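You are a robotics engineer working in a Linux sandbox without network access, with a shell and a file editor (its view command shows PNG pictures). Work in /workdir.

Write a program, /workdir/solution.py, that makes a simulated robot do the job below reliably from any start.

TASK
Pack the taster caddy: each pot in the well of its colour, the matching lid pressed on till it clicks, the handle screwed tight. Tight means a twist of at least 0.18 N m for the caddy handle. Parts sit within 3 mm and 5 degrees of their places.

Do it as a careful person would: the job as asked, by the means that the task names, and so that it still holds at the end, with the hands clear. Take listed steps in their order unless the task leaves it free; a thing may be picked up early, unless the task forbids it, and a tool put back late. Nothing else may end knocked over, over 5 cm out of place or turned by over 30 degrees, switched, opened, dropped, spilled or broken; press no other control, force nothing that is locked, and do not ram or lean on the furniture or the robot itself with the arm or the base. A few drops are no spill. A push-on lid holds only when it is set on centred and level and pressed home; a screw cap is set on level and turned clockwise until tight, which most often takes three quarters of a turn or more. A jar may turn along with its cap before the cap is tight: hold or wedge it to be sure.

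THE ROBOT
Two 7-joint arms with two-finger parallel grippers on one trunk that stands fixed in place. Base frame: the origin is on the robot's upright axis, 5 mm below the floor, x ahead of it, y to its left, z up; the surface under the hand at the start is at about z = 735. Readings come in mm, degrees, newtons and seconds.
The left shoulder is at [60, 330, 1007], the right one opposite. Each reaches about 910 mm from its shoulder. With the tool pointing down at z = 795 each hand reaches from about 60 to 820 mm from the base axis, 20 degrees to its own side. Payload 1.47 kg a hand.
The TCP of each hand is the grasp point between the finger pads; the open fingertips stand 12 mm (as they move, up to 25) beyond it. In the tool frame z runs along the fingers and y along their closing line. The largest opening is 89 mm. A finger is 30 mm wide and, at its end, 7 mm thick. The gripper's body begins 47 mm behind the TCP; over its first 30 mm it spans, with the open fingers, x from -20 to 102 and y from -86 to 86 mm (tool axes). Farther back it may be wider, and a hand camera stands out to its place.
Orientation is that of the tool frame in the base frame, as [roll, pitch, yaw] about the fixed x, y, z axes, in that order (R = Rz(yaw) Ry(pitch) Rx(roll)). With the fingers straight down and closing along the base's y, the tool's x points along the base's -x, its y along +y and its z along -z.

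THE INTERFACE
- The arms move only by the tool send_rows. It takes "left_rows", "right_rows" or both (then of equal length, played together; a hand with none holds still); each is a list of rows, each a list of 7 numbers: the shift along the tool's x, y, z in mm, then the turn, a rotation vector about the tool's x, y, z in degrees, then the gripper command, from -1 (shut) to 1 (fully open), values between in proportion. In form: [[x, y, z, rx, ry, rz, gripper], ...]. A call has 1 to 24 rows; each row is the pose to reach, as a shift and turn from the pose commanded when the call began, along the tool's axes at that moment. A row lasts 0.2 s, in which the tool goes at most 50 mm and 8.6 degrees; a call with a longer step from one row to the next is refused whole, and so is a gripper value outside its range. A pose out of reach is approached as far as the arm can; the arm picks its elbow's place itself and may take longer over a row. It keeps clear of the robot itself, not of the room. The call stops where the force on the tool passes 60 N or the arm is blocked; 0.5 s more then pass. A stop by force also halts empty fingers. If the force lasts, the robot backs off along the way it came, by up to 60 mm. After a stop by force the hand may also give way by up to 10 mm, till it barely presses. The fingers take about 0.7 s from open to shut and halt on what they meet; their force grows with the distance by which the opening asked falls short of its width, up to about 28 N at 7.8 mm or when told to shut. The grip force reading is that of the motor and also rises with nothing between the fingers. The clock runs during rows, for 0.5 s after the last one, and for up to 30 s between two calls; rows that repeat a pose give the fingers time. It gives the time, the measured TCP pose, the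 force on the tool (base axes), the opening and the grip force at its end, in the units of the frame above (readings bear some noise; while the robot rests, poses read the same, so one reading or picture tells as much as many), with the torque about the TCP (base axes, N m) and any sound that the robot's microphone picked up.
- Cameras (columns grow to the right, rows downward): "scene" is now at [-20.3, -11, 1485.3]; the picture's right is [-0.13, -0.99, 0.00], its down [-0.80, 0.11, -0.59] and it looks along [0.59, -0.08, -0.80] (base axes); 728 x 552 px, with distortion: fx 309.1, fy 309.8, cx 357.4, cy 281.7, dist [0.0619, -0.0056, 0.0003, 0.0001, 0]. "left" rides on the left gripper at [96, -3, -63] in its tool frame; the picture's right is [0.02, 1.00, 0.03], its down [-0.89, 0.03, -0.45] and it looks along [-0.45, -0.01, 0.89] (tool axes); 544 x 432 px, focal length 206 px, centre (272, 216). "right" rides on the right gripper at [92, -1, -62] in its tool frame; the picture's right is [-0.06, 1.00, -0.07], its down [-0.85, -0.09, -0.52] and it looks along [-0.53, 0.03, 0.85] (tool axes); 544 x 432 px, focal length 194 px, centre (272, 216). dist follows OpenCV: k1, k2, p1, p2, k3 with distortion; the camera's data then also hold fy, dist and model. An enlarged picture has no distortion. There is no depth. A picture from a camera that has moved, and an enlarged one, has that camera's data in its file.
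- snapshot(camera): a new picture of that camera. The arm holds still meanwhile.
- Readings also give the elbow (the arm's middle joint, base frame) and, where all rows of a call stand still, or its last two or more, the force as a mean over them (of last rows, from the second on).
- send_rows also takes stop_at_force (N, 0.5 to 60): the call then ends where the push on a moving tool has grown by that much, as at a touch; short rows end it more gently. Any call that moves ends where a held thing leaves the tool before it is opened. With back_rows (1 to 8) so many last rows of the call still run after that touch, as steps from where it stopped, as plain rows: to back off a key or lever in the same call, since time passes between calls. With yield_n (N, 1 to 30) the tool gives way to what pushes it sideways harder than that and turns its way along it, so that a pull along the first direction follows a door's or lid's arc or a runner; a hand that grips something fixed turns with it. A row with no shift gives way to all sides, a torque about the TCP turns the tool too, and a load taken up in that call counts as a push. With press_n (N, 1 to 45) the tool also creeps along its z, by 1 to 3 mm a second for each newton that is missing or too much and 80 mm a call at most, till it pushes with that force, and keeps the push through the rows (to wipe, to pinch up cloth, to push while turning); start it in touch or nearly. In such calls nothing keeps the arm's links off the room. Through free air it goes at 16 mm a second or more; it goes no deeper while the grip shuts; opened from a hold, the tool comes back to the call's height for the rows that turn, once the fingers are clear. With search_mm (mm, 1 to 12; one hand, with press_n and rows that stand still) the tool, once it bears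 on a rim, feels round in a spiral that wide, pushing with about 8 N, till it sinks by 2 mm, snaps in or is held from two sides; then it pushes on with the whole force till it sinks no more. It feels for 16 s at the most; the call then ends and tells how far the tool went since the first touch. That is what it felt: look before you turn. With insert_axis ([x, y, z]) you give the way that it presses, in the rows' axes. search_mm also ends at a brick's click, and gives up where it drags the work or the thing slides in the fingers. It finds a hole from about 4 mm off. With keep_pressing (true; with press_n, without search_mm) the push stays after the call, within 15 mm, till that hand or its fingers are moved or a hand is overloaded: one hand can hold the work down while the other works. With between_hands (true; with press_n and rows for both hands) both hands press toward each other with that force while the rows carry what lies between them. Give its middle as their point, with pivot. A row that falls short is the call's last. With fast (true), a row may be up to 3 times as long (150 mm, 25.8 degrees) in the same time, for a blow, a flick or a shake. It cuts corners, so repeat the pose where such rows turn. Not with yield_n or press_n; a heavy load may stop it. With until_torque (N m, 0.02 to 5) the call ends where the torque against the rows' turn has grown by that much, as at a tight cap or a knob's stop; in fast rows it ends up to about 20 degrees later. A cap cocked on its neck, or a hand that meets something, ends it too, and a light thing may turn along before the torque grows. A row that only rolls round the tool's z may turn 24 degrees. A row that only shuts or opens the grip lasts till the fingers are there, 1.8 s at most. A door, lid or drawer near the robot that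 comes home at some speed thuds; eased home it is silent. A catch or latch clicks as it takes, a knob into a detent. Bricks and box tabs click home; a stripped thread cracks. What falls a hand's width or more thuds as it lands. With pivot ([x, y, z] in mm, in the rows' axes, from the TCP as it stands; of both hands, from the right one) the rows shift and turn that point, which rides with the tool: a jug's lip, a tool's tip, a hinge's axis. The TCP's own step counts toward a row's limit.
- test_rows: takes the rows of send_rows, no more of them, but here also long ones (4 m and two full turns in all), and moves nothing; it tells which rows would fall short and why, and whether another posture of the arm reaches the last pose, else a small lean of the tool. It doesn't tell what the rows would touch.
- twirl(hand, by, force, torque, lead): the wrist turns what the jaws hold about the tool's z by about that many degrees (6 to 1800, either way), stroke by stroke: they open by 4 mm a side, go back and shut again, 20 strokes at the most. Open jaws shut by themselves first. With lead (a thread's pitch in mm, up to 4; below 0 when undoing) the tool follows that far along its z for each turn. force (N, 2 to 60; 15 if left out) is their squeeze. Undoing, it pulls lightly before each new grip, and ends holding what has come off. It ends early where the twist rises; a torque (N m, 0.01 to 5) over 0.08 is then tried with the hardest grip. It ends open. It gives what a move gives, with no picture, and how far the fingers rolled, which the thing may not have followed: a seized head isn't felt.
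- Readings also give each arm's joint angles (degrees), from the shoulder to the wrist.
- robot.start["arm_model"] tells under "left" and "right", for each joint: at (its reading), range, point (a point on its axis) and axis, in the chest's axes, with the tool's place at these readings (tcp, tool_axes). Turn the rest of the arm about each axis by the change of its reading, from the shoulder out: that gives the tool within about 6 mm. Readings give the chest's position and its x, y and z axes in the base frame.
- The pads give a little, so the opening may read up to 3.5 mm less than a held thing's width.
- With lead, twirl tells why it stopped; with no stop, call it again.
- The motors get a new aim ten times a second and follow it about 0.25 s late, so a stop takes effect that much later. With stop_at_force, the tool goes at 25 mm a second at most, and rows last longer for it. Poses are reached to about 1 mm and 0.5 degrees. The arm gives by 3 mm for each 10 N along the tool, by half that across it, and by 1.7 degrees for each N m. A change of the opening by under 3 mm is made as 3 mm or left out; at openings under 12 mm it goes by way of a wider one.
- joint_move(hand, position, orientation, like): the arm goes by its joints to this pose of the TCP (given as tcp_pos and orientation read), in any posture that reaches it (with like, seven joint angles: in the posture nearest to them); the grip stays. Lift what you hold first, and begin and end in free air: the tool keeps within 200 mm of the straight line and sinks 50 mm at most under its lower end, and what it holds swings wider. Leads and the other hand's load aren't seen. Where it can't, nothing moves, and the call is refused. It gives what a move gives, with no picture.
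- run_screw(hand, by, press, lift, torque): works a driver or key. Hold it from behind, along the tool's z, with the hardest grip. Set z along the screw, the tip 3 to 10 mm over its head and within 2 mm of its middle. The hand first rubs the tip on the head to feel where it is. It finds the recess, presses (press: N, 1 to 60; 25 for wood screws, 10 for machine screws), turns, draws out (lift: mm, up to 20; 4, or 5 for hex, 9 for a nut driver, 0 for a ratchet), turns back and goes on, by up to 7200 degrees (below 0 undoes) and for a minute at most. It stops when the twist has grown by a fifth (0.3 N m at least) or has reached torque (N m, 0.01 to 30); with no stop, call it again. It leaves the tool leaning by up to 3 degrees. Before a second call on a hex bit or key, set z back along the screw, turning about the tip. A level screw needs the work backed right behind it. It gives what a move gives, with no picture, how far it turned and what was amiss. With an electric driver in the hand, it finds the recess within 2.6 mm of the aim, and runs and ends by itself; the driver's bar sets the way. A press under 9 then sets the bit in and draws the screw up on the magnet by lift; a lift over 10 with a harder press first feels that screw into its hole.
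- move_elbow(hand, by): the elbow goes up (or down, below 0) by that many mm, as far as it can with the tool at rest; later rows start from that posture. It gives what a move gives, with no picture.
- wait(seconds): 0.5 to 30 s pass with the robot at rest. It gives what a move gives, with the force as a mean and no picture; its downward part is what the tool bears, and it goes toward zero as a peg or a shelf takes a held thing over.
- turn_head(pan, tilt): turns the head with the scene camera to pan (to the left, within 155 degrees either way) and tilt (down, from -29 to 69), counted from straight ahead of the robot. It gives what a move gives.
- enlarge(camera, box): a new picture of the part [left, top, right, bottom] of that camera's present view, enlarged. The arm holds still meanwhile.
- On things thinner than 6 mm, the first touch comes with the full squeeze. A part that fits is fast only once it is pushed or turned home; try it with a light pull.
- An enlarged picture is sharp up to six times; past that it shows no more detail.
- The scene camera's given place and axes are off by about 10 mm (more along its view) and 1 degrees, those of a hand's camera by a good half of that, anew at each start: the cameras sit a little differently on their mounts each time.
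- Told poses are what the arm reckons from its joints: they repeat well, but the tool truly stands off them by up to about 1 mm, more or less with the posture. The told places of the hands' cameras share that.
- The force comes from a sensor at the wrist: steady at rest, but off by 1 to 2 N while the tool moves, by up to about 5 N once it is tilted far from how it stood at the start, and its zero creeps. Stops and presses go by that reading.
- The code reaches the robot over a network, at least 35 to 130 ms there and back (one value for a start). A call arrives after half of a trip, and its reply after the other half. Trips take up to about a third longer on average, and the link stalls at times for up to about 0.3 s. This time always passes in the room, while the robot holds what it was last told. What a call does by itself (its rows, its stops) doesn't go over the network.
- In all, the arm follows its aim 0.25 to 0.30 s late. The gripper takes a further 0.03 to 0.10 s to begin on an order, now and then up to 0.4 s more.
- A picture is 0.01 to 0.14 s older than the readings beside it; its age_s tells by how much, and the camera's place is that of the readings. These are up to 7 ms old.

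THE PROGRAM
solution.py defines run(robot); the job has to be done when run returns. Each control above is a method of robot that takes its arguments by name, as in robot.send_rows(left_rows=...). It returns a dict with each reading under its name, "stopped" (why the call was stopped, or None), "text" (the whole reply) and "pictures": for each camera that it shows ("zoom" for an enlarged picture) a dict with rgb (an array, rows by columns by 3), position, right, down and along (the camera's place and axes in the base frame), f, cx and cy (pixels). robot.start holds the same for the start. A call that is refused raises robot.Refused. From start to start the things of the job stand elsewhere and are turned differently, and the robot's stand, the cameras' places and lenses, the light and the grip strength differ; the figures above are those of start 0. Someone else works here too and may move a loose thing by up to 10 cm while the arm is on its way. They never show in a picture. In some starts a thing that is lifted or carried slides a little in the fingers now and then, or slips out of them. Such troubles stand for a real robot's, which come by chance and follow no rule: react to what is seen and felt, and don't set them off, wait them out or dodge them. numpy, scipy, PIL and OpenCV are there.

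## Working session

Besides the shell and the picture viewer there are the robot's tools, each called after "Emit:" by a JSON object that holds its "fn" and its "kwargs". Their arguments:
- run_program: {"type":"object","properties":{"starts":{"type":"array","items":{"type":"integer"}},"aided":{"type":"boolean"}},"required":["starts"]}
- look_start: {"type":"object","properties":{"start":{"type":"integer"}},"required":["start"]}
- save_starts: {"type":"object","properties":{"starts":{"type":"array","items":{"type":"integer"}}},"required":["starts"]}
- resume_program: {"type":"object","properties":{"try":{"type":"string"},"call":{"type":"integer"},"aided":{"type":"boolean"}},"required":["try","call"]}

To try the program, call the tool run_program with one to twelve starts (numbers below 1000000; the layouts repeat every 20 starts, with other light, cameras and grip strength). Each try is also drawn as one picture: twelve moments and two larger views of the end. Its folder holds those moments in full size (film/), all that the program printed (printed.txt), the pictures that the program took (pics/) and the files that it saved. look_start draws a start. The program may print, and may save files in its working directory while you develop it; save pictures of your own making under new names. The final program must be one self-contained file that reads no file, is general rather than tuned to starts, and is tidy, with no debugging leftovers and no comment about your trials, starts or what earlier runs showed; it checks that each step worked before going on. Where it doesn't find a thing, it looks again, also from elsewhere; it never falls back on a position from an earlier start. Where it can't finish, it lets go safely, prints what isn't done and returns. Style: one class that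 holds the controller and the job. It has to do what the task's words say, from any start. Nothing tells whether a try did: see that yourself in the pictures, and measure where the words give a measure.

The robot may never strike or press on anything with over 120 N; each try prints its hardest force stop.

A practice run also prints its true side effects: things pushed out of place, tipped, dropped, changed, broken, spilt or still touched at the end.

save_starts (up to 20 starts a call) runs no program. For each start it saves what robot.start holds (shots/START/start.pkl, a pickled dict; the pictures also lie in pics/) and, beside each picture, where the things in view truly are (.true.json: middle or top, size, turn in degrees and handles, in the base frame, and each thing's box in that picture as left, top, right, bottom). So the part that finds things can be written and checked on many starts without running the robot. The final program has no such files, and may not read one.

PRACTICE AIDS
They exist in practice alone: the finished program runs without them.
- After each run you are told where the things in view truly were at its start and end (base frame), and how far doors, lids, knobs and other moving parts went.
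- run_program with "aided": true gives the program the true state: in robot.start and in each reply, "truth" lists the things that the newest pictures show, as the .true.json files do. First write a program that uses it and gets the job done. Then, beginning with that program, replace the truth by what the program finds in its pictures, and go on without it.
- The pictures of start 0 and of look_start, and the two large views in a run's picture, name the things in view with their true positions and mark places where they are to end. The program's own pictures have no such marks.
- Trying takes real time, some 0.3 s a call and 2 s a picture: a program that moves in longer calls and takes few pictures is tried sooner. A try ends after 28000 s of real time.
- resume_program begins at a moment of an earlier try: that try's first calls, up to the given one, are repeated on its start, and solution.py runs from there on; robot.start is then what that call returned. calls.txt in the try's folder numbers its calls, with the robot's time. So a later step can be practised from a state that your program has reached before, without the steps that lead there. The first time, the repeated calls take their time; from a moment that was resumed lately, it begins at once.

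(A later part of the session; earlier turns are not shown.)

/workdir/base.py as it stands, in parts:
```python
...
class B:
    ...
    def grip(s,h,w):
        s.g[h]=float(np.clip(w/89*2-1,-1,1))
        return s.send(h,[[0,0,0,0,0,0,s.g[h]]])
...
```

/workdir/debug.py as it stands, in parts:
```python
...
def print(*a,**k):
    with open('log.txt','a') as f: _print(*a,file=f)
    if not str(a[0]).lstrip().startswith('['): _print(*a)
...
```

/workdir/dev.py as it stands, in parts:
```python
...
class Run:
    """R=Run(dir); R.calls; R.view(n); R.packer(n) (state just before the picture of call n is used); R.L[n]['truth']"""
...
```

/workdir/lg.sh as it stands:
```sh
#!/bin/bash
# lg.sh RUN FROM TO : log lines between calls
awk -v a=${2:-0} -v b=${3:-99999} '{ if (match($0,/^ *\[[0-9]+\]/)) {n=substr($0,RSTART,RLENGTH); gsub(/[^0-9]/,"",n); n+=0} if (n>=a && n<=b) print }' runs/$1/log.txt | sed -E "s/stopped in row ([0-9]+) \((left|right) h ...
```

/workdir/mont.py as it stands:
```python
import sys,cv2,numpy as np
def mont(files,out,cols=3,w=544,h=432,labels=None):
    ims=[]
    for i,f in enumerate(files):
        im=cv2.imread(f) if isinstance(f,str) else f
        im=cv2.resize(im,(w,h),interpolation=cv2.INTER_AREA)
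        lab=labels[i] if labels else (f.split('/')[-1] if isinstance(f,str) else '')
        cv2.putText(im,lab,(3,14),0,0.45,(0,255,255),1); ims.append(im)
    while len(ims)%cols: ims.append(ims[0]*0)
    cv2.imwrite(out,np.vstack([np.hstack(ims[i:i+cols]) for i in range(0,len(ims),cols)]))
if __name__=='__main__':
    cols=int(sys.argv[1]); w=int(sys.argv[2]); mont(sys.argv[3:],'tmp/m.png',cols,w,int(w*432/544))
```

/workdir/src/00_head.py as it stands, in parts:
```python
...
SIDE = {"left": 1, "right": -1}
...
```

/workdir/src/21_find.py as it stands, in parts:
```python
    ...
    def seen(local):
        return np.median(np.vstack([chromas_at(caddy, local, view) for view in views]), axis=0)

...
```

Emit:
{"fn": "run_program", "kwargs": {"starts": [101,113,114,116,119,129], "aided": true}}

```text
start 101: the program ran to its end; ended at 2836 s after 1005 calls; force stops 0; side effects: caddy pot cream is still touched; picture: runs/028_start101/film.png
truly, at the start (base frame, mm): taster caddy middle [629.0, 44.0, 760.0], turned -78.0 degrees; red cracker pot middle [541.0, 280.0, 776.0], turned -60.0 degrees; green cracker pot middle [665.0, 252.0, 776.0], turned 13.0 degrees; orange cracker pot middle [618.0, -144.0, 776.0], turned -67.0 degrees; cream cracker pot middle [539.0, -214.0, 776.0], turned -16.0 degrees; red pot lid middle [745.0, -223.0, 754.0], turned 58.0 degrees; green pot lid middle [685.0, 431.0, 752.0], turned 48.0 degrees; orange pot lid middle [524.0, 172.0, 754.0], turned -153.0 degrees; cream pot lid middle [731.0, 274.0, 754.0], turned -80.0 degrees; caddy handle middle [769.0, -117.0, 761.0], turned 44.0 degrees; caddy parts board middle [574.0, 298.0, 744.0], turned 110.0 degrees
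truly, at the end (base frame, mm): taster caddy middle [629.0, 44.0, 760.0], turned -78.0 degrees; red cracker pot middle [667.0, 102.0, 778.0], turned -51.0 degrees; green cracker pot middle [687.0, 7.0, 778.0], turned -11.0 degrees; orange cracker pot middle [572.0, 82.0, 778.0], turned -81.0 degrees; cream cracker pot middle [253.0, -690.0, 1007.0], turned 44.0 degrees; red pot lid middle [745.0, -223.0, 754.0], turned 58.0 degrees; green pot lid middle [685.0, 431.0, 752.0], turned 48.0 degrees; orange pot lid middle [524.0, 172.0, 754.0], turned -153.0 degrees; cream pot lid middle [731.0, 274.0, 754.0], turned -80.0 degrees; caddy handle middle [769.0, -117.0, 761.0], turned 46.0 degrees; brown mailer right front ear middle [541.0, -650.0, 741.0], turned to -0.0 degrees (shut 90.0, open 0.0); brown mailer right inner wall middle [573.0, -752.0, 741.0], turned to 0.0 degrees (shut 90.0, open 0.0); brown mailer right wall top middle [590.0, -728.0, 741.0], turned to 0.0 degrees (shut 90.0, open 0.0)
truly, parts that move: brown mailer right front ear turns from 90 (shut) to 0 (open) degrees: -0 at the start, -0 to -0 on the way, -0 at the end; brown mailer right inner wall turns from 90 (shut) to 0 (open) degrees: 0 at the start, 0 to 0 on the way, 0 at the end; brown mailer right wall top turns from 90 (shut) to 0 (open) degrees: 0 at the start, 0 to 0 on the way, 0 at the end; brown mailer left front ear turns from 90 (shut) to 0 (open) degrees: -0 at the start, -0 to -0 on the way, -0 at the end; brown mailer left inner wall turns from 90 (shut) to 0 (open) degrees: 0 at the start, 0 to 0 on the way, 0 at the end; brown mailer left wall top turns from 90 (shut) to 0 (open) degrees: 0 at the start, 0 to 0 on the way, 0 at the end; brown mailer left outer wall turns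 from 90 (shut) to 0 (open) degrees: 0 at the start, 0 to 0 on the way, 0 at the end; brown mailer front wall turns from 90 (shut) to 0 (open) degrees: 0 at the start, 0 to 0 on the way, 0 at the end
Looking again: the orange pot slipped out of the fingers.
Looking again: the red pot slipped out of the fingers.
Looking again: the cream pot slipped out of the fingers.
Looking again: the cream pot can't be found.
Looking again: the cream pot can't be found.
Looking again: the cream pot can't be found.
Looking again: the cream pot can't be found.
Looking again: the cream pot can't be found.
Not done: cream pot, green lid, red lid, orange lid, cream lid, handle.
cpu 1260

start 113: the program ran to its end; ended at 2995 s after 1048 calls; force stops 0; side effects: none; picture: runs/028_start113/film.png
truly, at the start (base frame, mm): taster caddy middle [407.0, 28.0, 740.0], turned -96.0 degrees; red cracker pot middle [501.0, 309.0, 755.0], turned -144.0 degrees; green cracker pot middle [338.0, -216.0, 755.0], turned 101.0 degrees; orange cracker pot middle [527.0, -307.0, 755.0], turned 38.0 degrees; cream cracker pot middle [576.0, 123.0, 748.0], turned 173.0 degrees; red pot lid middle [376.0, 279.0, 734.0], turned -37.0 degrees; green pot lid middle [594.0, 244.0, 734.0], turned 83.0 degrees; orange pot lid middle [531.0, -175.0, 734.0], turned 158.0 degrees; cream pot lid middle [302.0, -336.0, 734.0], turned 144.0 degrees; caddy handle middle [421.0, -281.0, 744.0], turned 103.0 degrees; caddy parts board middle [415.0, -246.0, 724.0], turned -89.0 degrees; caddy leaflet middle [787.0, 105.0, 853.0], turned -83.0 degrees; caddy parts board middle [465.0, 252.0, 724.0], turned -84.0 degrees; brown mailer left lid wing middle [411.0, -535.0, 722.0], turned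 to 0.0 degrees (shut 90.0, open 0.0); brown mailer tuck flap middle [543.0, -551.0, 722.0], turned to -0.0 degrees (shut 90.0, open 0.0); brown mailer lid middle [485.0, -610.0, 722.0], turned to -0.0 degrees (shut 90.0, open 0.0)
truly, at the end (base frame, mm): taster caddy middle [385.0, -28.0, 740.0], turned -98.0 degrees; red cracker pot middle [439.0, 12.0, 758.0], turned -154.0 degrees; green cracker pot middle [426.0, -81.0, 758.0], turned 125.0 degrees; orange cracker pot middle [344.0, 25.0, 758.0], turned 84.0 degrees; cream cracker pot middle [330.0, -67.0, 758.0], turned -20.0 degrees; red pot lid middle [439.0, 12.0, 782.0], turned -61.0 degrees; green pot lid middle [426.0, -81.0, 782.0], turned -33.0 degrees; orange pot lid middle [344.0, 25.0, 782.0], turned -171.0 degrees; cream pot lid middle [330.0, -67.0, 782.0], turned 155.0 degrees; caddy handle middle [370.0, -90.0, 756.0], turned 1.0 degrees; brown mailer left front ear middle [216.0, -712.0, 722.0], turned to -0.0 degrees (shut 90.0, open 0.0); brown mailer left outer wall middle [274.0, -648.0, 722.0], turned to 0.0 degrees (shut 90.0, open 0.0); brown mailer left wall top middle [253.0, -627.0, 722.0], turned to 0.0 degrees (shut 90.0, open 0.0); brown mailer left inner wall middle [232.0, -606.0, 722.0], turned to 0.0 degrees (shut 90.0, open 0.0); brown mailer front wall middle [302.0, -798.0, 722.0], turned to 0.0 degrees (shut 90.0, open 0.0); brown mailer middle [363.0, -735.0, 722.0], turned -44.0 degrees
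truly, parts that move: brown mailer left lid wing turns from 90 (shut) to 0 (open) degrees: 0 at the start, 0 to 0 on the way, 0 at the end; brown mailer tuck flap turns from 90 (shut) to 0 (open) degrees: -0 at the start, -0 to -0 on the way, -0 at the end; brown mailer lid turns from 90 (shut) to 0 (open) degrees: -0 at the start, -0 to -0 on the way, -0 at the end; brown mailer left back ear turns from 90 (shut) to 0 (open) degrees: 0 at the start, 0 to 0 on the way, 0 at the end; brown mailer left front ear turns from 90 (shut) to 0 (open) degrees: -0 at the start, -0 to -0 on the way, -0 at the end; brown mailer left outer wall turns from 90 (shut) to 0 (open) degrees: 0 at the start, 0 to 0 on the way, 0 at the end; brown mailer left wall top turns from 90 (shut) to 0 (open) degrees: 0 at the start, 0 to 0 on the way, 0 at the end; brown mailer left inner wall turns from 90 (shut) to 0 (open) degrees: 0 at the start, 0 to 0 on the way, 0 at the end
Looking again: the cream pot slipped out of the fingers.
Looking again: the cream pot isn't where it was seen.
Looking again: the red pot slipped out of the fingers.
Looking again: the orange lid slipped out of the fingers.
Looking again: the red lid slipped out of the fingers.
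   REFUSED joint_move it found no way there; nothing moved
Looking again: the green lid slipped out of the fingers.
Looking again: the handle slipped out of the fingers.
Looking again: the fingers can't get at the handle.
Looking again: the handle isn't where it was seen.
Looking again: the fingers can't get at the handle.
Looking again: the handle isn't where it was seen.
Looking again: the fingers can't get at the handle.
Looking again: the handle isn't where it was seen.
Looking again: the fingers can't get at the handle.
Looking again: the handle isn't where it was seen.
Looking again: the fingers can't get at the handle.
Not done: handle.
cpu 1765

start 114: the program ran to its end; ended at 949 s after 514 calls; force stops 0; side effects: none; picture: runs/028_start114/film.png
truly, at the start (base frame, mm): taster caddy middle [698.0, -51.0, 743.0], turned 67.0 degrees; red cracker pot middle [555.0, -338.0, 759.0], turned -177.0 degrees; green cracker pot middle [710.0, 281.0, 759.0], turned -102.0 degrees; orange cracker pot middle [723.0, 132.0, 759.0], turned -85.0 degrees; cream cracker pot middle [517.0, -147.0, 759.0], turned -81.0 degrees; red pot lid middle [529.0, 161.0, 735.0], turned 111.0 degrees; green pot lid middle [598.0, 138.0, 735.0], turned -96.0 degrees; orange pot lid middle [709.0, -310.0, 735.0], turned -112.0 degrees; cream pot lid middle [632.0, -372.0, 735.0], turned 116.0 degrees; caddy handle middle [577.0, -211.0, 746.0], turned -152.0 degrees; caddy parts board middle [582.0, -271.0, 725.0], turned -118.0 degrees; caddy parts board middle [644.0, 210.0, 725.0], turned -108.0 degrees; brown mailer left inner wall middle [387.0, -487.0, 723.0], turned to 0.0 degrees (shut 90.0, open 0.0); brown mailer left wall top middle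 [386.0, -516.0, 723.0], turned to 0.0 degrees (shut 90.0, open 0.0); brown mailer left back ear middle [470.0, -554.0, 723.0], turned to 0.0 degrees (shut 90.0, open 0.0); brown mailer left lid wing middle [559.0, -576.0, 723.0], turned to 0.0 degrees (shut 90.0, open 0.0)
truly, at the end (base frame, mm): taster caddy middle [683.0, -52.0, 743.0], turned 62.0 degrees; red cracker pot middle [613.0, -74.0, 762.0], turned -157.0 degrees; green cracker pot middle [661.0, 18.0, 762.0], turned -100.0 degrees; orange cracker pot middle [705.0, -122.0, 762.0], turned -66.0 degrees; cream cracker pot middle [753.0, -30.0, 762.0], turned -170.0 degrees; red pot lid middle [613.0, -74.0, 789.0], turned 82.0 degrees; green pot lid middle [661.0, 18.0, 789.0], turned -113.0 degrees; orange pot lid middle [705.0, -122.0, 789.0], turned -105.0 degrees; cream pot lid middle [753.0, -30.0, 789.0], turned 179.0 degrees; caddy handle middle [683.0, -52.0, 807.0], turned -95.0 degrees; brown mailer front wall middle [289.0, -666.0, 723.0], turned to 0.0 degrees (shut 90.0, open 0.0); brown mailer right front ear middle [282.0, -788.0, 723.0], turned to -0.0 degrees (shut 90.0, open 0.0); brown mailer middle [376.0, -671.0, 723.0], turned -93.0 degrees; brown mailer left front ear middle [297.0, -544.0, 723.0], turned to -0.0 degrees (shut 90.0, open 0.0); brown mailer right outer wall middle [369.0, -796.0, 723.0], turned to 0.0 degrees (shut 90.0, open 0.0); brown mailer right wall top middle [367.0, -826.0, 723.0], turned to 0.0 degrees (shut 90.0, open 0.0)
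truly, parts that move: brown mailer left inner wall turns from 90 (shut) to 0 (open) degrees: 0 at the start, 0 to 0 on the way, 0 at the end; brown mailer left wall top turns from 90 (shut) to 0 (open) degrees: 0 at the start, 0 to 0 on the way, 0 at the end; brown mailer left back ear turns from 90 (shut) to 0 (open) degrees: 0 at the start, 0 to 0 on the way, 0 at the end; brown mailer left lid wing turns from 90 (shut) to 0 (open) degrees: 0 at the start, 0 to 0 on the way, 0 at the end; brown mailer left outer wall turns from 90 (shut) to 0 (open) degrees: 0 at the start, 0 to 0 on the way, 0 at the end; brown mailer front wall turns from 90 (shut) to 0 (open) degrees: 0 at the start, 0 to 0 on the way, 0 at the end; brown mailer left front ear turns from 90 (shut) to 0 (open) degrees: -0 at the start, -0 to -0 on the way, -0 at the end; brown mailer right outer wall turns from 90 (shut) to 0 (open) degrees: 0 at the start, 0 to 0 on the way, 0 at the end
Looking again: the green pot slipped out of the fingers.
Looking again: the cream lid slipped out of the fingers.
Looking again: the handle slipped out of the fingers.
The caddy is packed.
cpu 179

start 116: the program ran to its end; ended at 1113 s after 569 calls; force stops 0; side effects: none; picture: runs/028_start116/film.png
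truly, at the start (base frame, mm): taster caddy middle [596.0, -257.0, 760.0], turned -107.0 degrees; red cracker pot middle [656.0, -116.0, 776.0], turned 100.0 degrees; green cracker pot middle [750.0, 23.0, 776.0], turned -46.0 degrees; orange cracker pot middle [343.0, -481.0, 776.0], turned -173.0 degrees; cream cracker pot middle [542.0, -550.0, 776.0], turned -53.0 degrees; red pot lid middle [489.0, 75.0, 752.0], turned 120.0 degrees; green pot lid middle [460.0, -546.0, 752.0], turned -134.0 degrees; orange pot lid middle [759.0, -65.0, 749.0], turned 153.0 degrees; cream pot lid middle [435.0, -363.0, 752.0], turned 145.0 degrees; caddy handle middle [628.0, -428.0, 760.0], turned 112.0 degrees; caddy parts board middle [598.0, -8.0, 742.0], turned -117.0 degrees; caddy parts board middle [500.0, -470.0, 742.0], turned -116.0 degrees
truly, at the end (base frame, mm): taster caddy middle [598.0, -257.0, 760.0], turned -113.0 degrees; red cracker pot middle [665.0, -230.0, 779.0], turned 28.0 degrees; green cracker pot middle [624.0, -324.0, 779.0], turned -37.0 degrees; orange cracker pot middle [570.0, -190.0, 779.0], turned -131.0 degrees; cream cracker pot middle [528.0, -284.0, 779.0], turned -35.0 degrees; red pot lid middle [665.0, -230.0, 806.0], turned 84.0 degrees; green pot lid middle [624.0, -324.0, 806.0], turned -110.0 degrees; orange pot lid middle [570.0, -190.0, 806.0], turned 75.0 degrees; cream pot lid middle [528.0, -284.0, 806.0], turned 151.0 degrees; caddy handle middle [598.0, -257.0, 824.0], turned -49.0 degrees; brown mailer front wall middle [361.0, -874.0, 740.0], turned to 0.0 degrees (shut 90.0, open 0.0); brown mailer right front ear middle [247.0, -918.0, 740.0], turned to -0.0 degrees (shut 90.0, open 0.0); brown mailer left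 front ear middle [476.0, -833.0, 740.0], turned to -0.0 degrees (shut 90.0, open 0.0); brown mailer middle [392.0, -957.0, 740.0], turned -160.0 degrees; brown mailer right outer wall middle [275.0, -1000.0, 740.0], turned to 0.0 degrees (shut 90.0, open 0.0); brown mailer right wall top middle [247.0, -1011.0, 740.0], turned to 0.0 degrees (shut 90.0, open 0.0)
truly, parts that move: brown mailer front wall turns from 90 (shut) to 0 (open) degrees: 0 at the start, 0 to 0 on the way, 0 at the end; brown mailer right front ear turns from 90 (shut) to 0 (open) degrees: -0 at the start, -0 to -0 on the way, -0 at the end; brown mailer left front ear turns from 90 (shut) to 0 (open) degrees: -0 at the start, -0 to -0 on the way, -0 at the end; brown mailer right outer wall turns from 90 (shut) to 0 (open) degrees: 0 at the start, 0 to 0 on the way, 0 at the end; brown mailer right wall top turns from 90 (shut) to 0 (open) degrees: 0 at the start, 0 to 0 on the way, 0 at the end; brown mailer left inner wall turns from 90 (shut) to 0 (open) degrees: 0 at the start, 0 to 0 on the way, 0 at the end; brown mailer left wall top turns from 90 (shut) to 0 (open) degrees: 0 at the start, 0 to 0 on the way, 0 at the end; brown mailer left outer wall turns from 90 (shut) to 0 (open) degrees: 0 at the start, 0 to 0 on the way, 0 at the end
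Looking again: the red pot slipped out of the fingers.
Looking again: the green pot slipped out of the fingers.
Looking again: the red lid slipped out of the fingers.
Looking again: the green lid slipped out of the fingers.
Looking again: the red lid isn't where it was seen.
The caddy is packed.
cpu 228

start 119: the program ran to its end; ended at 1039 s after 519 calls; force stops 0; side effects: none; picture: runs/028_start119/film.png
truly, at the start (base frame, mm): taster caddy middle [695.0, 27.0, 748.0], turned -83.0 degrees; red cracker pot middle [494.0, -148.0, 760.0], turned -12.0 degrees; green cracker pot middle [786.0, 333.0, 756.0], turned 8.0 degrees; orange cracker pot middle [799.0, -192.0, 760.0], turned -13.0 degrees; cream cracker pot middle [763.0, 186.0, 759.0], turned -108.0 degrees; red pot lid middle [480.0, 196.0, 741.0], turned 87.0 degrees; green pot lid middle [579.0, -140.0, 741.0], turned -125.0 degrees; orange pot lid middle [660.0, 313.0, 741.0], turned -31.0 degrees; cream pot lid middle [538.0, -292.0, 741.0], turned 163.0 degrees; caddy handle middle [726.0, -258.0, 751.0], turned -138.0 degrees; caddy parts board middle [601.0, 253.0, 731.0], turned -86.0 degrees; caddy parts board middle [652.0, -224.0, 731.0], turned -88.0 degrees
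truly, at the end (base frame, mm): taster caddy middle [675.0, 35.0, 748.0], turned -82.0 degrees; red cracker pot middle [726.0, 82.0, 772.0], turned 59.0 degrees; green cracker pot middle [730.0, -7.0, 766.0], turned -120.0 degrees; orange cracker pot middle [621.0, 76.0, 766.0], turned -35.0 degrees; cream cracker pot middle [634.0, -20.0, 766.0], turned -168.0 degrees; red pot lid middle [635.0, 137.0, 747.0], turned 35.0 degrees; green pot lid middle [708.0, -69.0, 747.0], turned -140.0 degrees; orange pot lid middle [621.0, 76.0, 791.0], turned -55.0 degrees; cream pot lid middle [634.0, -20.0, 792.0], turned -173.0 degrees; caddy handle middle [726.0, -258.0, 751.0], turned -138.0 degrees; brown mailer left front ear middle [499.0, -640.0, 729.0], turned to -0.0 degrees (shut 90.0, open 0.0); brown mailer left inner wall middle [527.0, -537.0, 729.0], turned to 0.0 degrees (shut 90.0, open 0.0); brown mailer left wall top middle [545.0, -559.0, 729.0], turned to 0.0 degrees (shut 90.0, open 0.0); brown mailer front wall middle [575.0, -735.0, 729.0], turned to 0.0 degrees (shut 90.0, open 0.0); brown mailer left outer wall middle [564.0, -583.0, 729.0], turned to 0.0 degrees (shut 90.0, open 0.0)
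truly, parts that move: brown mailer left front ear turns from 90 (shut) to 0 (open) degrees: -0 at the start, -0 to -0 on the way, -0 at the end; brown mailer left inner wall turns from 90 (shut) to 0 (open) degrees: 0 at the start, 0 to 0 on the way, 0 at the end; brown mailer left wall top turns from 90 (shut) to 0 (open) degrees: 0 at the start, 0 to 0 on the way, 0 at the end; brown mailer front wall turns from 90 (shut) to 0 (open) degrees: 0 at the start, 0 to 0 on the way, 0 at the end; brown mailer left outer wall turns from 90 (shut) to 0 (open) degrees: 0 at the start, 0 to 0 on the way, 0 at the end; brown mailer left lid wing turns from 90 (shut) to 0 (open) degrees: 0 at the start, 0 to 0 on the way, 0 at the end; brown mailer left back ear turns from 90 (shut) to 0 (open) degrees: 0 at the start, 0 to 0 on the way, 0 at the end; brown mailer tuck flap turns from 90 (shut) to 0 (open) degrees: -0 at the start, -0 to -0 on the way, -0 at the end
Looking again: the green pot slipped out of the fingers.
Looking again: the orange pot slipped out of the fingers.
Looking again: the green pot isn't where it was seen.
Looking again: the red lid slipped out of the fingers.
Looking again: the green lid slipped out of the fingers.
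Looking again: the fingers can't get at the red lid.
Looking again: the fingers can't get at the red lid.
Looking again: the fingers can't get at the red lid.
Looking again: the fingers can't get at the red lid.
Looking again: the fingers can't get at the red lid.
Not done: green lid, red lid, handle.
cpu 300

start 129: the program ran to its end; ended at 868 s after 460 calls; force stops 0; side effects: none; picture: runs/028_start129/film.png
truly, at the start (base frame, mm): taster caddy middle [536.0, -55.0, 750.0], turned -57.0 degrees; red cracker pot middle [646.0, 221.0, 766.0], turned -93.0 degrees; green cracker pot middle [444.0, 250.0, 766.0], turned -138.0 degrees; orange cracker pot middle [551.0, -239.0, 766.0], turned -99.0 degrees; cream cracker pot middle [682.0, -351.0, 766.0], turned 179.0 degrees; red pot lid middle [490.0, -259.0, 745.0], turned 88.0 degrees; green pot lid middle [411.0, -216.0, 742.0], turned 10.0 degrees; orange pot lid middle [565.0, -359.0, 745.0], turned -91.0 degrees; cream pot lid middle [609.0, 138.0, 745.0], turned -85.0 degrees; caddy handle middle [622.0, -237.0, 750.0], turned 170.0 degrees; caddy parts board middle [581.0, 184.0, 736.0], turned 91.0 degrees; caddy parts board middle [552.0, -312.0, 736.0], turned 92.0 degrees
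truly, at the end (base frame, mm): taster caddy middle [536.0, -35.0, 750.0], turned -51.0 degrees; red cracker pot middle [544.0, 28.0, 767.0], turned -111.0 degrees; green cracker pot middle [599.0, -42.0, 767.0], turned -143.0 degrees; orange cracker pot middle [474.0, -28.0, 767.0], turned -69.0 degrees; cream cracker pot middle [529.0, -97.0, 767.0], turned -154.0 degrees; red pot lid middle [544.0, 28.0, 790.0], turned 118.0 degrees; green pot lid middle [599.0, -42.0, 790.0], turned -10.0 degrees; orange pot lid middle [474.0, -28.0, 790.0], turned -46.0 degrees; cream pot lid middle [529.0, -97.0, 790.0], turned -103.0 degrees; caddy handle middle [536.0, -35.0, 806.0], turned 68.0 degrees; brown mailer left front ear middle [391.0, -739.0, 733.0], turned to -0.0 degrees (shut 90.0, open 0.0); brown mailer left inner wall middle [426.0, -638.0, 733.0], turned to 0.0 degrees (shut 90.0, open 0.0); brown mailer left wall top middle [443.0, -662.0, 733.0], turned to 0.0 degrees (shut 90.0, open 0.0); brown mailer left outer wall middle [460.0, -686.0, 733.0], turned to 0.0 degrees (shut 90.0, open 0.0); brown mailer front wall middle [461.0, -839.0, 733.0], turned to 0.0 degrees (shut 90.0, open 0.0); brown mailer left back ear middle [533.0, -639.0, 733.0], turned to 0.0 degrees (shut 90.0, open 0.0)
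truly, parts that move: brown mailer left front ear turns from 90 (shut) to 0 (open) degrees: -0 at the start, -0 to -0 on the way, -0 at the end; brown mailer left inner wall turns from 90 (shut) to 0 (open) degrees: 0 at the start, 0 to 0 on the way, 0 at the end; brown mailer left wall top turns from 90 (shut) to 0 (open) degrees: 0 at the start, 0 to 0 on the way, 0 at the end; brown mailer left outer wall turns from 90 (shut) to 0 (open) degrees: 0 at the start, 0 to 0 on the way, 0 at the end; brown mailer front wall turns from 90 (shut) to 0 (open) degrees: 0 at the start, 0 to 0 on the way, 0 at the end; brown mailer left back ear turns from 90 (shut) to 0 (open) degrees: 0 at the start, 0 to 0 on the way, 0 at the end; brown mailer left lid wing turns from 90 (shut) to 0 (open) degrees: 0 at the start, 0 to 0 on the way, 0 at the end; brown mailer tuck flap turns from 90 (shut) to 0 (open) degrees: -0 at the start, -0 to -0 on the way, -0 at the end
Looking again: the green pot slipped out of the fingers.
Looking again: the orange lid slipped out of the fingers.
The caddy is packed.
cpu 123
```

```bash
cd /workdir && grep -h "DROP" runs/028_start101/log.txt runs/028_start113/log.txt runs/028_start119/log.txt; grep -B4 -A3 "cream pot slipped" runs/028_start101/log.txt | cut -c1-220; echo; grep -B8 -A6 "pick_up: red pot" runs/028_start119/log.txt | tail -8 | cut -c1-200; grep -A12 "red lid slipped" runs/028_start119/log.txt | cut -c1-200
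```

```text
[64] DROP orange pot row 2/12 at [605.4 -87.3 808.7] caddy [628.5  44.9 765.8]
[145] DROP red pot row 7/11 at [631.7 151.1 813. ] caddy [628.2  45.1 765.8]
[60] DROP cream pot row 12/15 at [388.3  -3.8 807.5] caddy [406.4  28.1 745.9]
[187] DROP red pot row 3/13 at [487.9 235.6 777.4] caddy [406.3  28.3 745.9]
[264] DROP orange lid row 5/20 at [531.5 -64.8 767.4] caddy [406.   29.3 745.9]
[325] DROP red lid row 9/12 at [444.9 106.  817.1] caddy [406.5  29.2 745.9]
[353] DROP green lid row 17/18 at [448.6 -23.9 815.6] caddy [406.5  28.3 745.9]
[576] DROP handle row 13/14 at [384.6 -27.3 853.9] caddy [384.6 -27.4 745.9]
[121] DROP green pot row 13/18 at [764.1  66.6 842.6] caddy [675.6  35.3 754.8]
[147] DROP orange pot row 2/18 at [ 784.5 -139.5  779.8] caddy [675.4  35.2 754.8]
[353] DROP red lid row 15/16 at [716.1  89.7 824.1] caddy [675.8  35.3 754.8]
[416] DROP green lid row 9/12 at [715.7 -41.3 826.4] caddy [675.3  34.1 754.8]
[193] t338 recognise: 1 cream pot [ 537.9 -214.1  776.5] tilt 0.0 sc 0.57 r 0.98 ERR [-1.1 -0.1  0.5] T0
[197] t342 recognise: 2 cream pot [ 538.1 -214.1  776.5] tilt 0.0 sc 0.55 r 0.94 ERR [-0.9 -0.1  0.5] T0
[201] t349 pick_up: cream pot right tilt 0 h 11.2 open 67 merit 25.3 margin 10.3 ease 24,37 w 47.3/50.9
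     [202] send_rows {} p[537.4, -213.5, 803.7] F[-0.3, 0.0, -0.3] T[0.0, -0.05, 0.01] w49.3 q7 62.6 stopped in row 1 (right hand): the held thing left the tool;  
Looking again: the cream pot slipped out of the fingers.
[207] t355 follow_caddy: True caddy [628.7  45.  765.8] tilt 0.0 sc 0.79 r 0.00 ERR [-0.3  1.  -0.3] T0 yaw 11.5
[216] t390 inspect: False guess [ 426.7 -191.4  780.4] r 0.48 -> cream pot [ 426.7 -191.4  780.4] tilt 119.2 sc 0.35 r 0.48 ERR [  -5.3   26.6 -110.6] T0
[225] t418 inspect: False guess [615.6 -66.2 801.6] r 0.47 -> cream pot [615.6 -66.2 801.6] tilt 103.3 sc 0.37 r 0.47 ERR [  -7.4   26.8 -111.4] T0

[68] t110 recognise: 1 green lid [ 579.  -139.5  741.6] tilt 0.0 sc 0.76 r 0.95 ERR [-0.   0.5  0.6] T0
[71] t116 pick_up: red pot left tilt 0 h 11.0 open 66 merit 23.2 margin 9.9 ease 27,15 w 49.5/50.0
[76] t124 check_hold: red pot [717.2  88.8 803.6] tilt 0.1 sc 0.65 r 1.05 ERR [ 0.2 -0.2  1.6] T0 d [ 0.7 -0.1  0. ] [-0.  0. -0.]
[76] t124 follow_caddy: True caddy [675.3  34.9 754.8] tilt 0.0 sc 0.81 r 0.00 ERR [ 0.3 -0.1  0.8] T0 yaw 8.5
     [78] send_rows {'stop_at_force': 3.0} p[716.2, 89.7, 789.2] F[0.0, -0.2, 0.2] T[0.03, -0.04, 0.0] w49.5 q7 -17.3 stopped in row 21 (left hand): the force on the tool changed  
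     [79] send_rows {'press_n': 8} p[716.1, 89.5, 789.1] F[-1.6, 0.0, 7.0] T[0.11, -0.04, 0.02] w49.5 q7 -17.2   
[85] t138 follow_caddy: True caddy [675.4  35.3 754.8] tilt 0.0 sc 0.82 r 0.00 ERR [0.4 0.3 0.8] T0 yaw 8.4
[88] t143 recognise: 1 cream pot [763.2 186.1 759.8] tilt 10.3 sc 0.56 r 0.96 ERR [0.2 0.1 0.8] T10
Looking again: the red lid slipped out of the fingers.
[357] t677 follow_caddy: True caddy [675.4  35.2 754.8] tilt 0.0 sc 0.77 r 0.00 ERR [0.4 0.2 0.8] T0 yaw 8.4
[366] t706 inspect: True guess [625.2 137.2 762.1] r 0.54 -> red lid [635.6 137.4 748.4] tilt 148.1 sc 0.68 r 0.72 ERR [0.6 0.4 1.4] T148
[366] t706 search: scene . . . .
[370] t727 recognise: 1 cream lid [ 538.4 -292.9  741.8] tilt 0.0 sc 0.67 r 0.84 ERR [ 0.4 -0.9  0.8] T0
[374] t732 recognise: 2 cream lid [ 538.3 -293.   741.6] tilt 0.0 sc 0.64 r 0.78 ERR [ 0.3 -1.   0.6] T0
[377] t740 pick_up: cream lid right tilt 0 h -4.7 open 73 merit 17.8 margin 0.2 ease 17,44 w 56.4/56.5
[382] t747 check_hold: cream lid [634.7 -19.3 824.8] tilt 0.3 sc 0.63 r 0.78 ERR [ 0.7 -1.3  0.8] T0 d [-0.  0.  0.] [-0.  0.  0.]
[382] t747 follow_caddy: True caddy [675.3  34.1 754.8] tilt 0.0 sc 0.67 r 0.00 ERR [ 0.3 -0.9  0.8] T0 yaw 8.4
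     [386] send_rows {'stop_at_force': 3.0} p[635.5, -19.9, 809.4] F[-0.1, -0.8, 0.7] T[0.1, -0.04, 0.0] w56.1 q7 55.3 stopped in row 18 (right hand): the force on the tool change  
     [387] send_rows {'press_n': 7} p[635.6, -20.3, 808.9] F[-0.9, -0.8, 6.5] T[0.13, -0.01, 0.01] w56.4 q7 55.2   
     [392] send_rows {} p[634.8, -20.7, 807.4] F[-0.2, -0.7, 0.2] T[0.09, -0.06, 0.0] w72.3 q7 55.2  ['heard: snap'] 
     [398] send_rows {'stop_at_force': 3.0} p[635.3, -20.3, 823.0] F[-0.3, -0.7, 0.7] T[0.1, -0.06, 0.01] w13.5 q7 58.1 stopped in row 14 (right hand): the force on the tool change  
```

```bash
cd /workdir && grep -h "left the tool" runs/0{15,17,19,25,26,28}_*/log.txt | grep -v " w1[34]\.[0-9]" | cut -c1-140; python3 - <<'E'
from dev import *
R=Run('028_start101')
for n in R.calls:
    if 190<n<220: st=R.L[n]['state']; print(n,st['right_width'],st['right_grasp_force'],R.L[n]['opening'], R.L[n]['truth'].get('cream cracker pot',{}).get('centre'), st['right_tcp_pos'])
# grasp force with pots held / with empty fingers
H=[];E=[]
for d in sorted(glob.glob('runs/02[5-8]_*')):
    R=Run(d)
    for n in R.calls:
        L=R.L[n]; st=L['state']
        for h in SIDE:
            if L['held'] and L['held'].hand==h:
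                if L['held'].kind=='pot': H.append((st[h+'_grasp_force'],L['held'].colour))
            elif not('101' in d and n>200): E.append(st[h+'_grasp_force'])
print(sorted(set(H))[:14]); print(np.sort(E)[-12:])
E
```

```text
     [344] send_rows {} p[591.7, 104.8, 872.1] F[-0.2, 0.4, -0.1] T[-0.04, -0.05, -0.03] w0.0 q7 108.8 stopped in row 11 (right hand): the h
     [63] send_rows {} p[601.1, 194.6, 834.4] F[-0.3, 0.0, 0.2] T[-0.01, -0.04, -0.02] w49.0 q7 -50.0 stopped in row 6 (left hand): the held
     [154] send_rows {} p[675.0, 141.1, 874.9] F[-0.3, 0.1, -0.1] T[0.01, -0.04, -0.02] w47.9 q7 -123.2 stopped in row 7 (left hand): the he
     [60] send_rows {} p[709.4, 279.8, 819.9] F[-0.6, 0.3, -0.1] T[-0.06, -0.09, 0.0] w51.3 q7 -78.9 stopped in row 4 (left hand): the held 
     [368] send_rows {} p[591.4, -261.1, 782.5] F[-0.2, 0.1, 0.1] T[-0.01, -0.02, 0.01] w0.0 q7 -66.2 stopped in row 9 (right hand): the hel
     [210] send_rows {} p[594.4, 13.5, 833.2] F[0.9, -0.2, -0.4] T[0.01, 0.13, 0.0] w0.0 q7 -45.9 stopped in row 4 (right hand): the held th
     [91] send_rows {} p[546.5, -209.5, 820.0] F[0.5, 0.4, 0.2] T[-0.08, 0.08, 0.01] w44.9 q7 -107.5 stopped in row 5 (right hand): the held
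     [282] send_rows {} p[562.9, -71.2, 822.1] F[0.2, -0.6, 0.6] T[0.08, 0.02, -0.01] w0.0 q7 50.4 stopped in row 7 (right hand): the held t
     [395] send_rows {} p[572.6, -118.3, 858.7] F[0.0, 1.1, 0.5] T[-0.18, 0.0, -0.01] w0.0 q7 14.9 stopped in row 7 (left hand): the held th
     [109] send_rows {} p[573.3, -144.5, 815.1] F[-0.1, 0.1, 0.0] T[-0.01, -0.04, 0.0] w44.4 q7 78.6 stopped in row 13 (right hand): the hel
     [394] send_rows {} p[465.9, -206.1, 800.9] F[-0.4, -0.3, -0.1] T[0.04, -0.04, -0.01] w0.0 q7 -108.2 stopped in row 8 (left hand): the h
     [443] send_rows {} p[551.3, -160.1, 882.2] F[-0.3, -0.1, 0.1] T[0.01, -0.07, 0.01] w0.0 q7 -69.0 stopped in row 9 (right hand): the hel
     [202] send_rows {} p[537.4, -213.5, 803.7] F[-0.3, 0.0, -0.3] T[0.0, -0.05, 0.01] w49.3 q7 62.6 stopped in row 1 (right hand): the held
193 55.7 0.1 {'left': np.float64(66.8989184483346), 'right': np.float64(55.898918448334605)} [539.0, -214.0, 776.0] [549.3, -218.7, 893.2]
197 66.4 0.0 {'left': np.float64(66.8989184483346), 'right': np.float64(66.8989184483346)} [539.0, -214.0, 776.0] [537.1, -214.8, 848.8]
205 49.3 1.5 {'left': np.float64(66.8989184483346), 'right': np.float64(48.298918448334604)} [252.0, -690.0, 1008.0] [249.3, -690.0, 1030.1]
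206 49.3 1.5 {'left': np.float64(66.8989184483346), 'right': np.float64(48.298918448334604)} [252.0, -690.0, 1008.0] [249.3, -690.0, 1030.1]
207 49.3 1.5 {'left': np.float64(66.8989184483346), 'right': np.float64(48.298918448334604)} [252.0, -690.0, 1008.0] [249.3, -690.0, 1030.1]
210 49.3 1.3 {'left': np.float64(66.8989184483346), 'right': np.float64(48.298918448334604)} [401.0, -182.0, 892.0] [402.8, -183.4, 914.6]
213 49.3 1.2 {'left': np.float64(66.8989184483346), 'right': np.float64(48.298918448334604)} [447.0, -173.0, 892.0] [445.2, -174.6, 913.7]
216 49.3 0.8 {'left': np.float64(66.8989184483346), 'right': np.float64(48.298918448334604)} [432.0, -218.0, 891.0] [431.7, -216.8, 913.5]
219 49.3 0.5 {'left': np.float64(66.8989184483346), 'right': np.float64(48.298918448334604)} [589.0, -59.0, 913.0] [590.8, -60.0, 934.9]
[(0.1, 'cream'), (2.2, 'cream'), (2.7, 'cream'), (2.8, 'cream'), (3.2, 'cream'), (3.3, 'cream'), (3.6, 'cream'), (4.2, 'cream'), (4.6, 'cream'), (5.0, 'cream'), (5.1, 'cream'), (5.3, 'cream'), (5.5, 'cream'), (6.7, 'cream')]
[22.7 22.7 22.8 22.8 22.9 22.9 22.9 23.  23.1 23.1 23.1 23.2]
```

```bash
cd /workdir; python3 - <<'E'
from dev import *
for d in sorted(glob.glob('runs/01[579]_*')+glob.glob('runs/02[5-8]_*')):
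    R=Run(d); seen={}
    for n in R.calls:
        L=R.L[n]; st=L['state']; H=L['held']
        if H and H.kind=='pot' and H.colour not in seen: seen[H.colour]=f"{H.colour[0]} {st[H.hand+'_width']-H.grip.width:+.1f} {st[H.hand+'_grasp_force']:4.1f}"
    print(d[5:].ljust(13),' | '.join(seen[c] for c in sorted(seen)))
E
```

```text
015_start10   c -3.1 25.7 | g -0.4 27.9 | o -0.4 27.6 | r -0.4 27.2
015_start11   c -4.2 24.3 | g -0.6 27.7 | o -0.2 27.6 | r -0.6 28.3
017_start0    c -4.9 23.6 | g -0.1 27.6 | o -0.9 27.7 | r -0.1 27.5
017_start1    o -0.6 27.5
017_start2    c -2.6 27.3 | g -1.0 27.8 | o -0.5 27.8 | r +0.0 27.7
017_start3    g -0.8 27.5 | o -0.4 28.8
017_start4    c -2.6 27.9 | g -1.0 26.8 | o -1.0 27.8 | r -0.6 27.7
017_start5    c -2.7 27.1 | g -0.6 27.4 | o -0.1 28.0 | r -0.1 28.0
019_start1    c -1.4  6.0 | g -1.0 17.2 | o -0.7 17.4 | r -0.3 17.7
019_start14   c -0.5  4.1 | g -0.1 17.8 | o -0.1 18.5 | r -0.1 17.9
019_start16   c -0.9  3.5 | g -1.2 18.4 | o -0.6 18.3 | r -0.9 17.8
019_start19   c -0.9  3.9 | g -0.6 18.0 | o -0.6 18.0 | r -0.9 17.6
019_start6    c -1.0  5.9 | g -0.1 17.5 | o -0.1 17.9 | r -0.1 17.4
019_start7    c -1.3  3.8 | g -0.7 17.1 | o -0.4 17.7 | r -0.4 17.4
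025_start12   c -1.1  2.8
025_start13   c -2.4  0.1
025_start14   c -0.9  5.1 | r -0.1 17.7
025_start19   c -1.2  5.1 | o -0.8 17.3 | r -0.5 17.5
025_start8    
025_start9    o -0.2 17.5
026_start108  c -0.7  3.6 | g -0.7 14.9 | o -0.7 18.5 | r -0.7 17.9
026_start109  c -0.4  4.6 | g -0.4 17.2 | o -0.1 17.7 | r -0.4 18.0
026_start112  c -0.6  5.3 | g +0.1 18.1 | o -0.3 17.8 | r -0.3 17.7
026_start115  c -0.8  3.2 | g -0.8 17.3 | o +0.1 18.2 | r -0.4 16.9
026_start117  c -0.9  5.0 | g -0.2 18.4 | o -0.4 18.1 | r -0.2 18.0
026_start118  c -1.1  5.1 | g -0.1 18.1 | o -0.7 18.4 | r -0.7 18.2
027_start117  
028_start101  g -0.1 17.6 | o -0.1 17.6 | r -1.0 17.8
028_start113  c -1.4  3.3 | g -0.6 18.3 | o -0.0 18.1 | r -0.6 18.1
028_start114  c -1.3  4.2 | g -1.3 18.2 | o -0.1 17.8 | r -0.6 17.9
028_start116  c -0.9  6.7 | g -0.2 18.5 | o -0.2 18.3 | r -0.2 17.8
028_start119  c -1.2  5.5 | g +0.2 16.6 | o -0.8 17.7 | r -0.5 17.9
028_start129  c -0.9  2.7 | g -0.0 17.7 | o -0.0 17.3 | r -0.0 18.2
```

```bash
cd /workdir && python3 - <<'E'
from dev import *
import os
R=Run('028_start119'); last=None
for n in R.calls:
    t=R.L[n]['truth']; k=[(t[x]['centre'],t[x]['tilt']) for x in ('red cracker pot','red pot lid','green pot lid') if x in t]
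    if k!=last and n>300: print(n,k)
    last=k
B=Run('028_start113'); print([n for n in B.calls if 570<n<620])
os.system("python3 mont.py 3 480 "+' '.join([R.files[n] for n in (360,366)]+[R.files[[n for n in R.calls if n>425][0]]]+[B.files[n] for n in [n for n in B.calls if n>581][:3]]))
E
./lg.sh 028_start119 416 520 150 | grep -v "press_n\|saf" | tail -22
```

```text
355 [([726.0, 82.0, 772.0], 61), ([635.0, 137.0, 747.0], 148), ([578.0, -140.0, 741.0], 0)]
418 [([726.0, 82.0, 772.0], 61), ([635.0, 137.0, 747.0], 148), ([708.0, -69.0, 747.0], 31)]
[571, 578, 579, 580, 583, 586, 589, 592, 595, 598, 601, 604, 607, 610, 614, 617]
[468] t924 search: left green lid [717.1 -70.2 740.6] tilt 15.2 sc 0.56 r 0.66 ERR [ 9.1 -1.2 -6.4] T31 red lid [632.3 132.8 740.6] tilt 20.5 sc 0.58 
[472] t933 search: right . red lid [632.3 132.8 740.6] tilt 20.5 sc 0.58 r 0.73 ERR [-2.7 -4.2 -6.4] T148 .
[476] t945 recognise: 1 red lid [635.5 137.8 749.1] tilt 31.9 sc 0.64 r 0.80 ERR [0.5 0.8 2.1] T148
[479] t950 recognise: 2 red lid [635.6 137.5 748.8] tilt 147.9 sc 0.65 r 0.85 ERR [0.6 0.5 1.8] T148
Looking again: the fingers cant get at the red lid.
[483] t954 follow_caddy: True caddy [675.4 35.1 754.8] tilt 0.0 sc 0.73 r 0.00 ERR [0.4 0.1 0.8] T0 yaw 8.3
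[483] t954 search: scene green lid [717.4 -70.4 740.6] tilt 15.2 sc 0.55 r 0.66 ERR [ 9.4 -1.4 -6.4] T31 NO red lid .
[486] t965 search: left green lid [717.4 -70.4 740.6] tilt 15.2 sc 0.55 r 0.66 ERR [ 9.4 -1.4 -6.4] T31 red lid [632.1 132.7 740.6] tilt 20.6 sc 0.59 
[490] t972 search: right . red lid [632.1 132.7 740.6] tilt 20.6 sc 0.59 r 0.73 ERR [-2.9 -4.3 -6.4] T148 .
[494] t985 recognise: 1 red lid [631.5 135.5 740.3] tilt 27.5 sc 0.56 r 0.70 ERR [-3.5 -1.5 -6.7] T148
[497] t990 recognise: 2 red lid [635.9 134.5 740.1] tilt 141.7 sc 0.51 r 0.62 ERR [ 0.9 -2.5 -6.9] T148
Looking again: the fingers cant get at the red lid.
[501] t996 follow_caddy: True caddy [675.5 35.1 754.8] tilt 0.0 sc 0.74 r 0.00 ERR [0.5 0.1 0.8] T0 yaw 8.3
[501] t996 search: scene green lid [717. -70.2 740.6] tilt 14.2 sc 0.57 r 0.69 ERR [ 9. -1.2 -6.4] T31 red lid [642.2 137.5 741.1] tilt 21.7 sc 0.66 r
[504] t1007 search: left green lid [717. -70.2 740.6] tilt 14.2 sc 0.57 r 0.69 ERR [ 9. -1.2 -6.4] T31 red lid [632.6 132.6 740.5] tilt 20.6 sc 0.57 r
[508] t1015 search: right . red lid [632.6 132.6 740.5] tilt 20.6 sc 0.57 r 0.71 ERR [-2.4 -4.4 -6.5] T148 .
[512] t1022 search: left . red lid [634.8 136.1 740.9] tilt 22.3 sc 0.63 r 0.73 ERR [-0.2 -0.9 -6.1] T148 .
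[515] t1029 recognise: 1 red lid [635.6 137.9 749. ] tilt 31.9 sc 0.69 r 0.86 ERR [0.6 0.9 2. ] T148
[518] t1035 recognise: 2 red lid [635.5 137.6 748.5] tilt 148.1 sc 0.69 r 0.87 ERR [0.5 0.6 1.5] T148
Looking again: the fingers cant get at the red lid.
Not done: green lid, red lid, handle.
cpu 300
```

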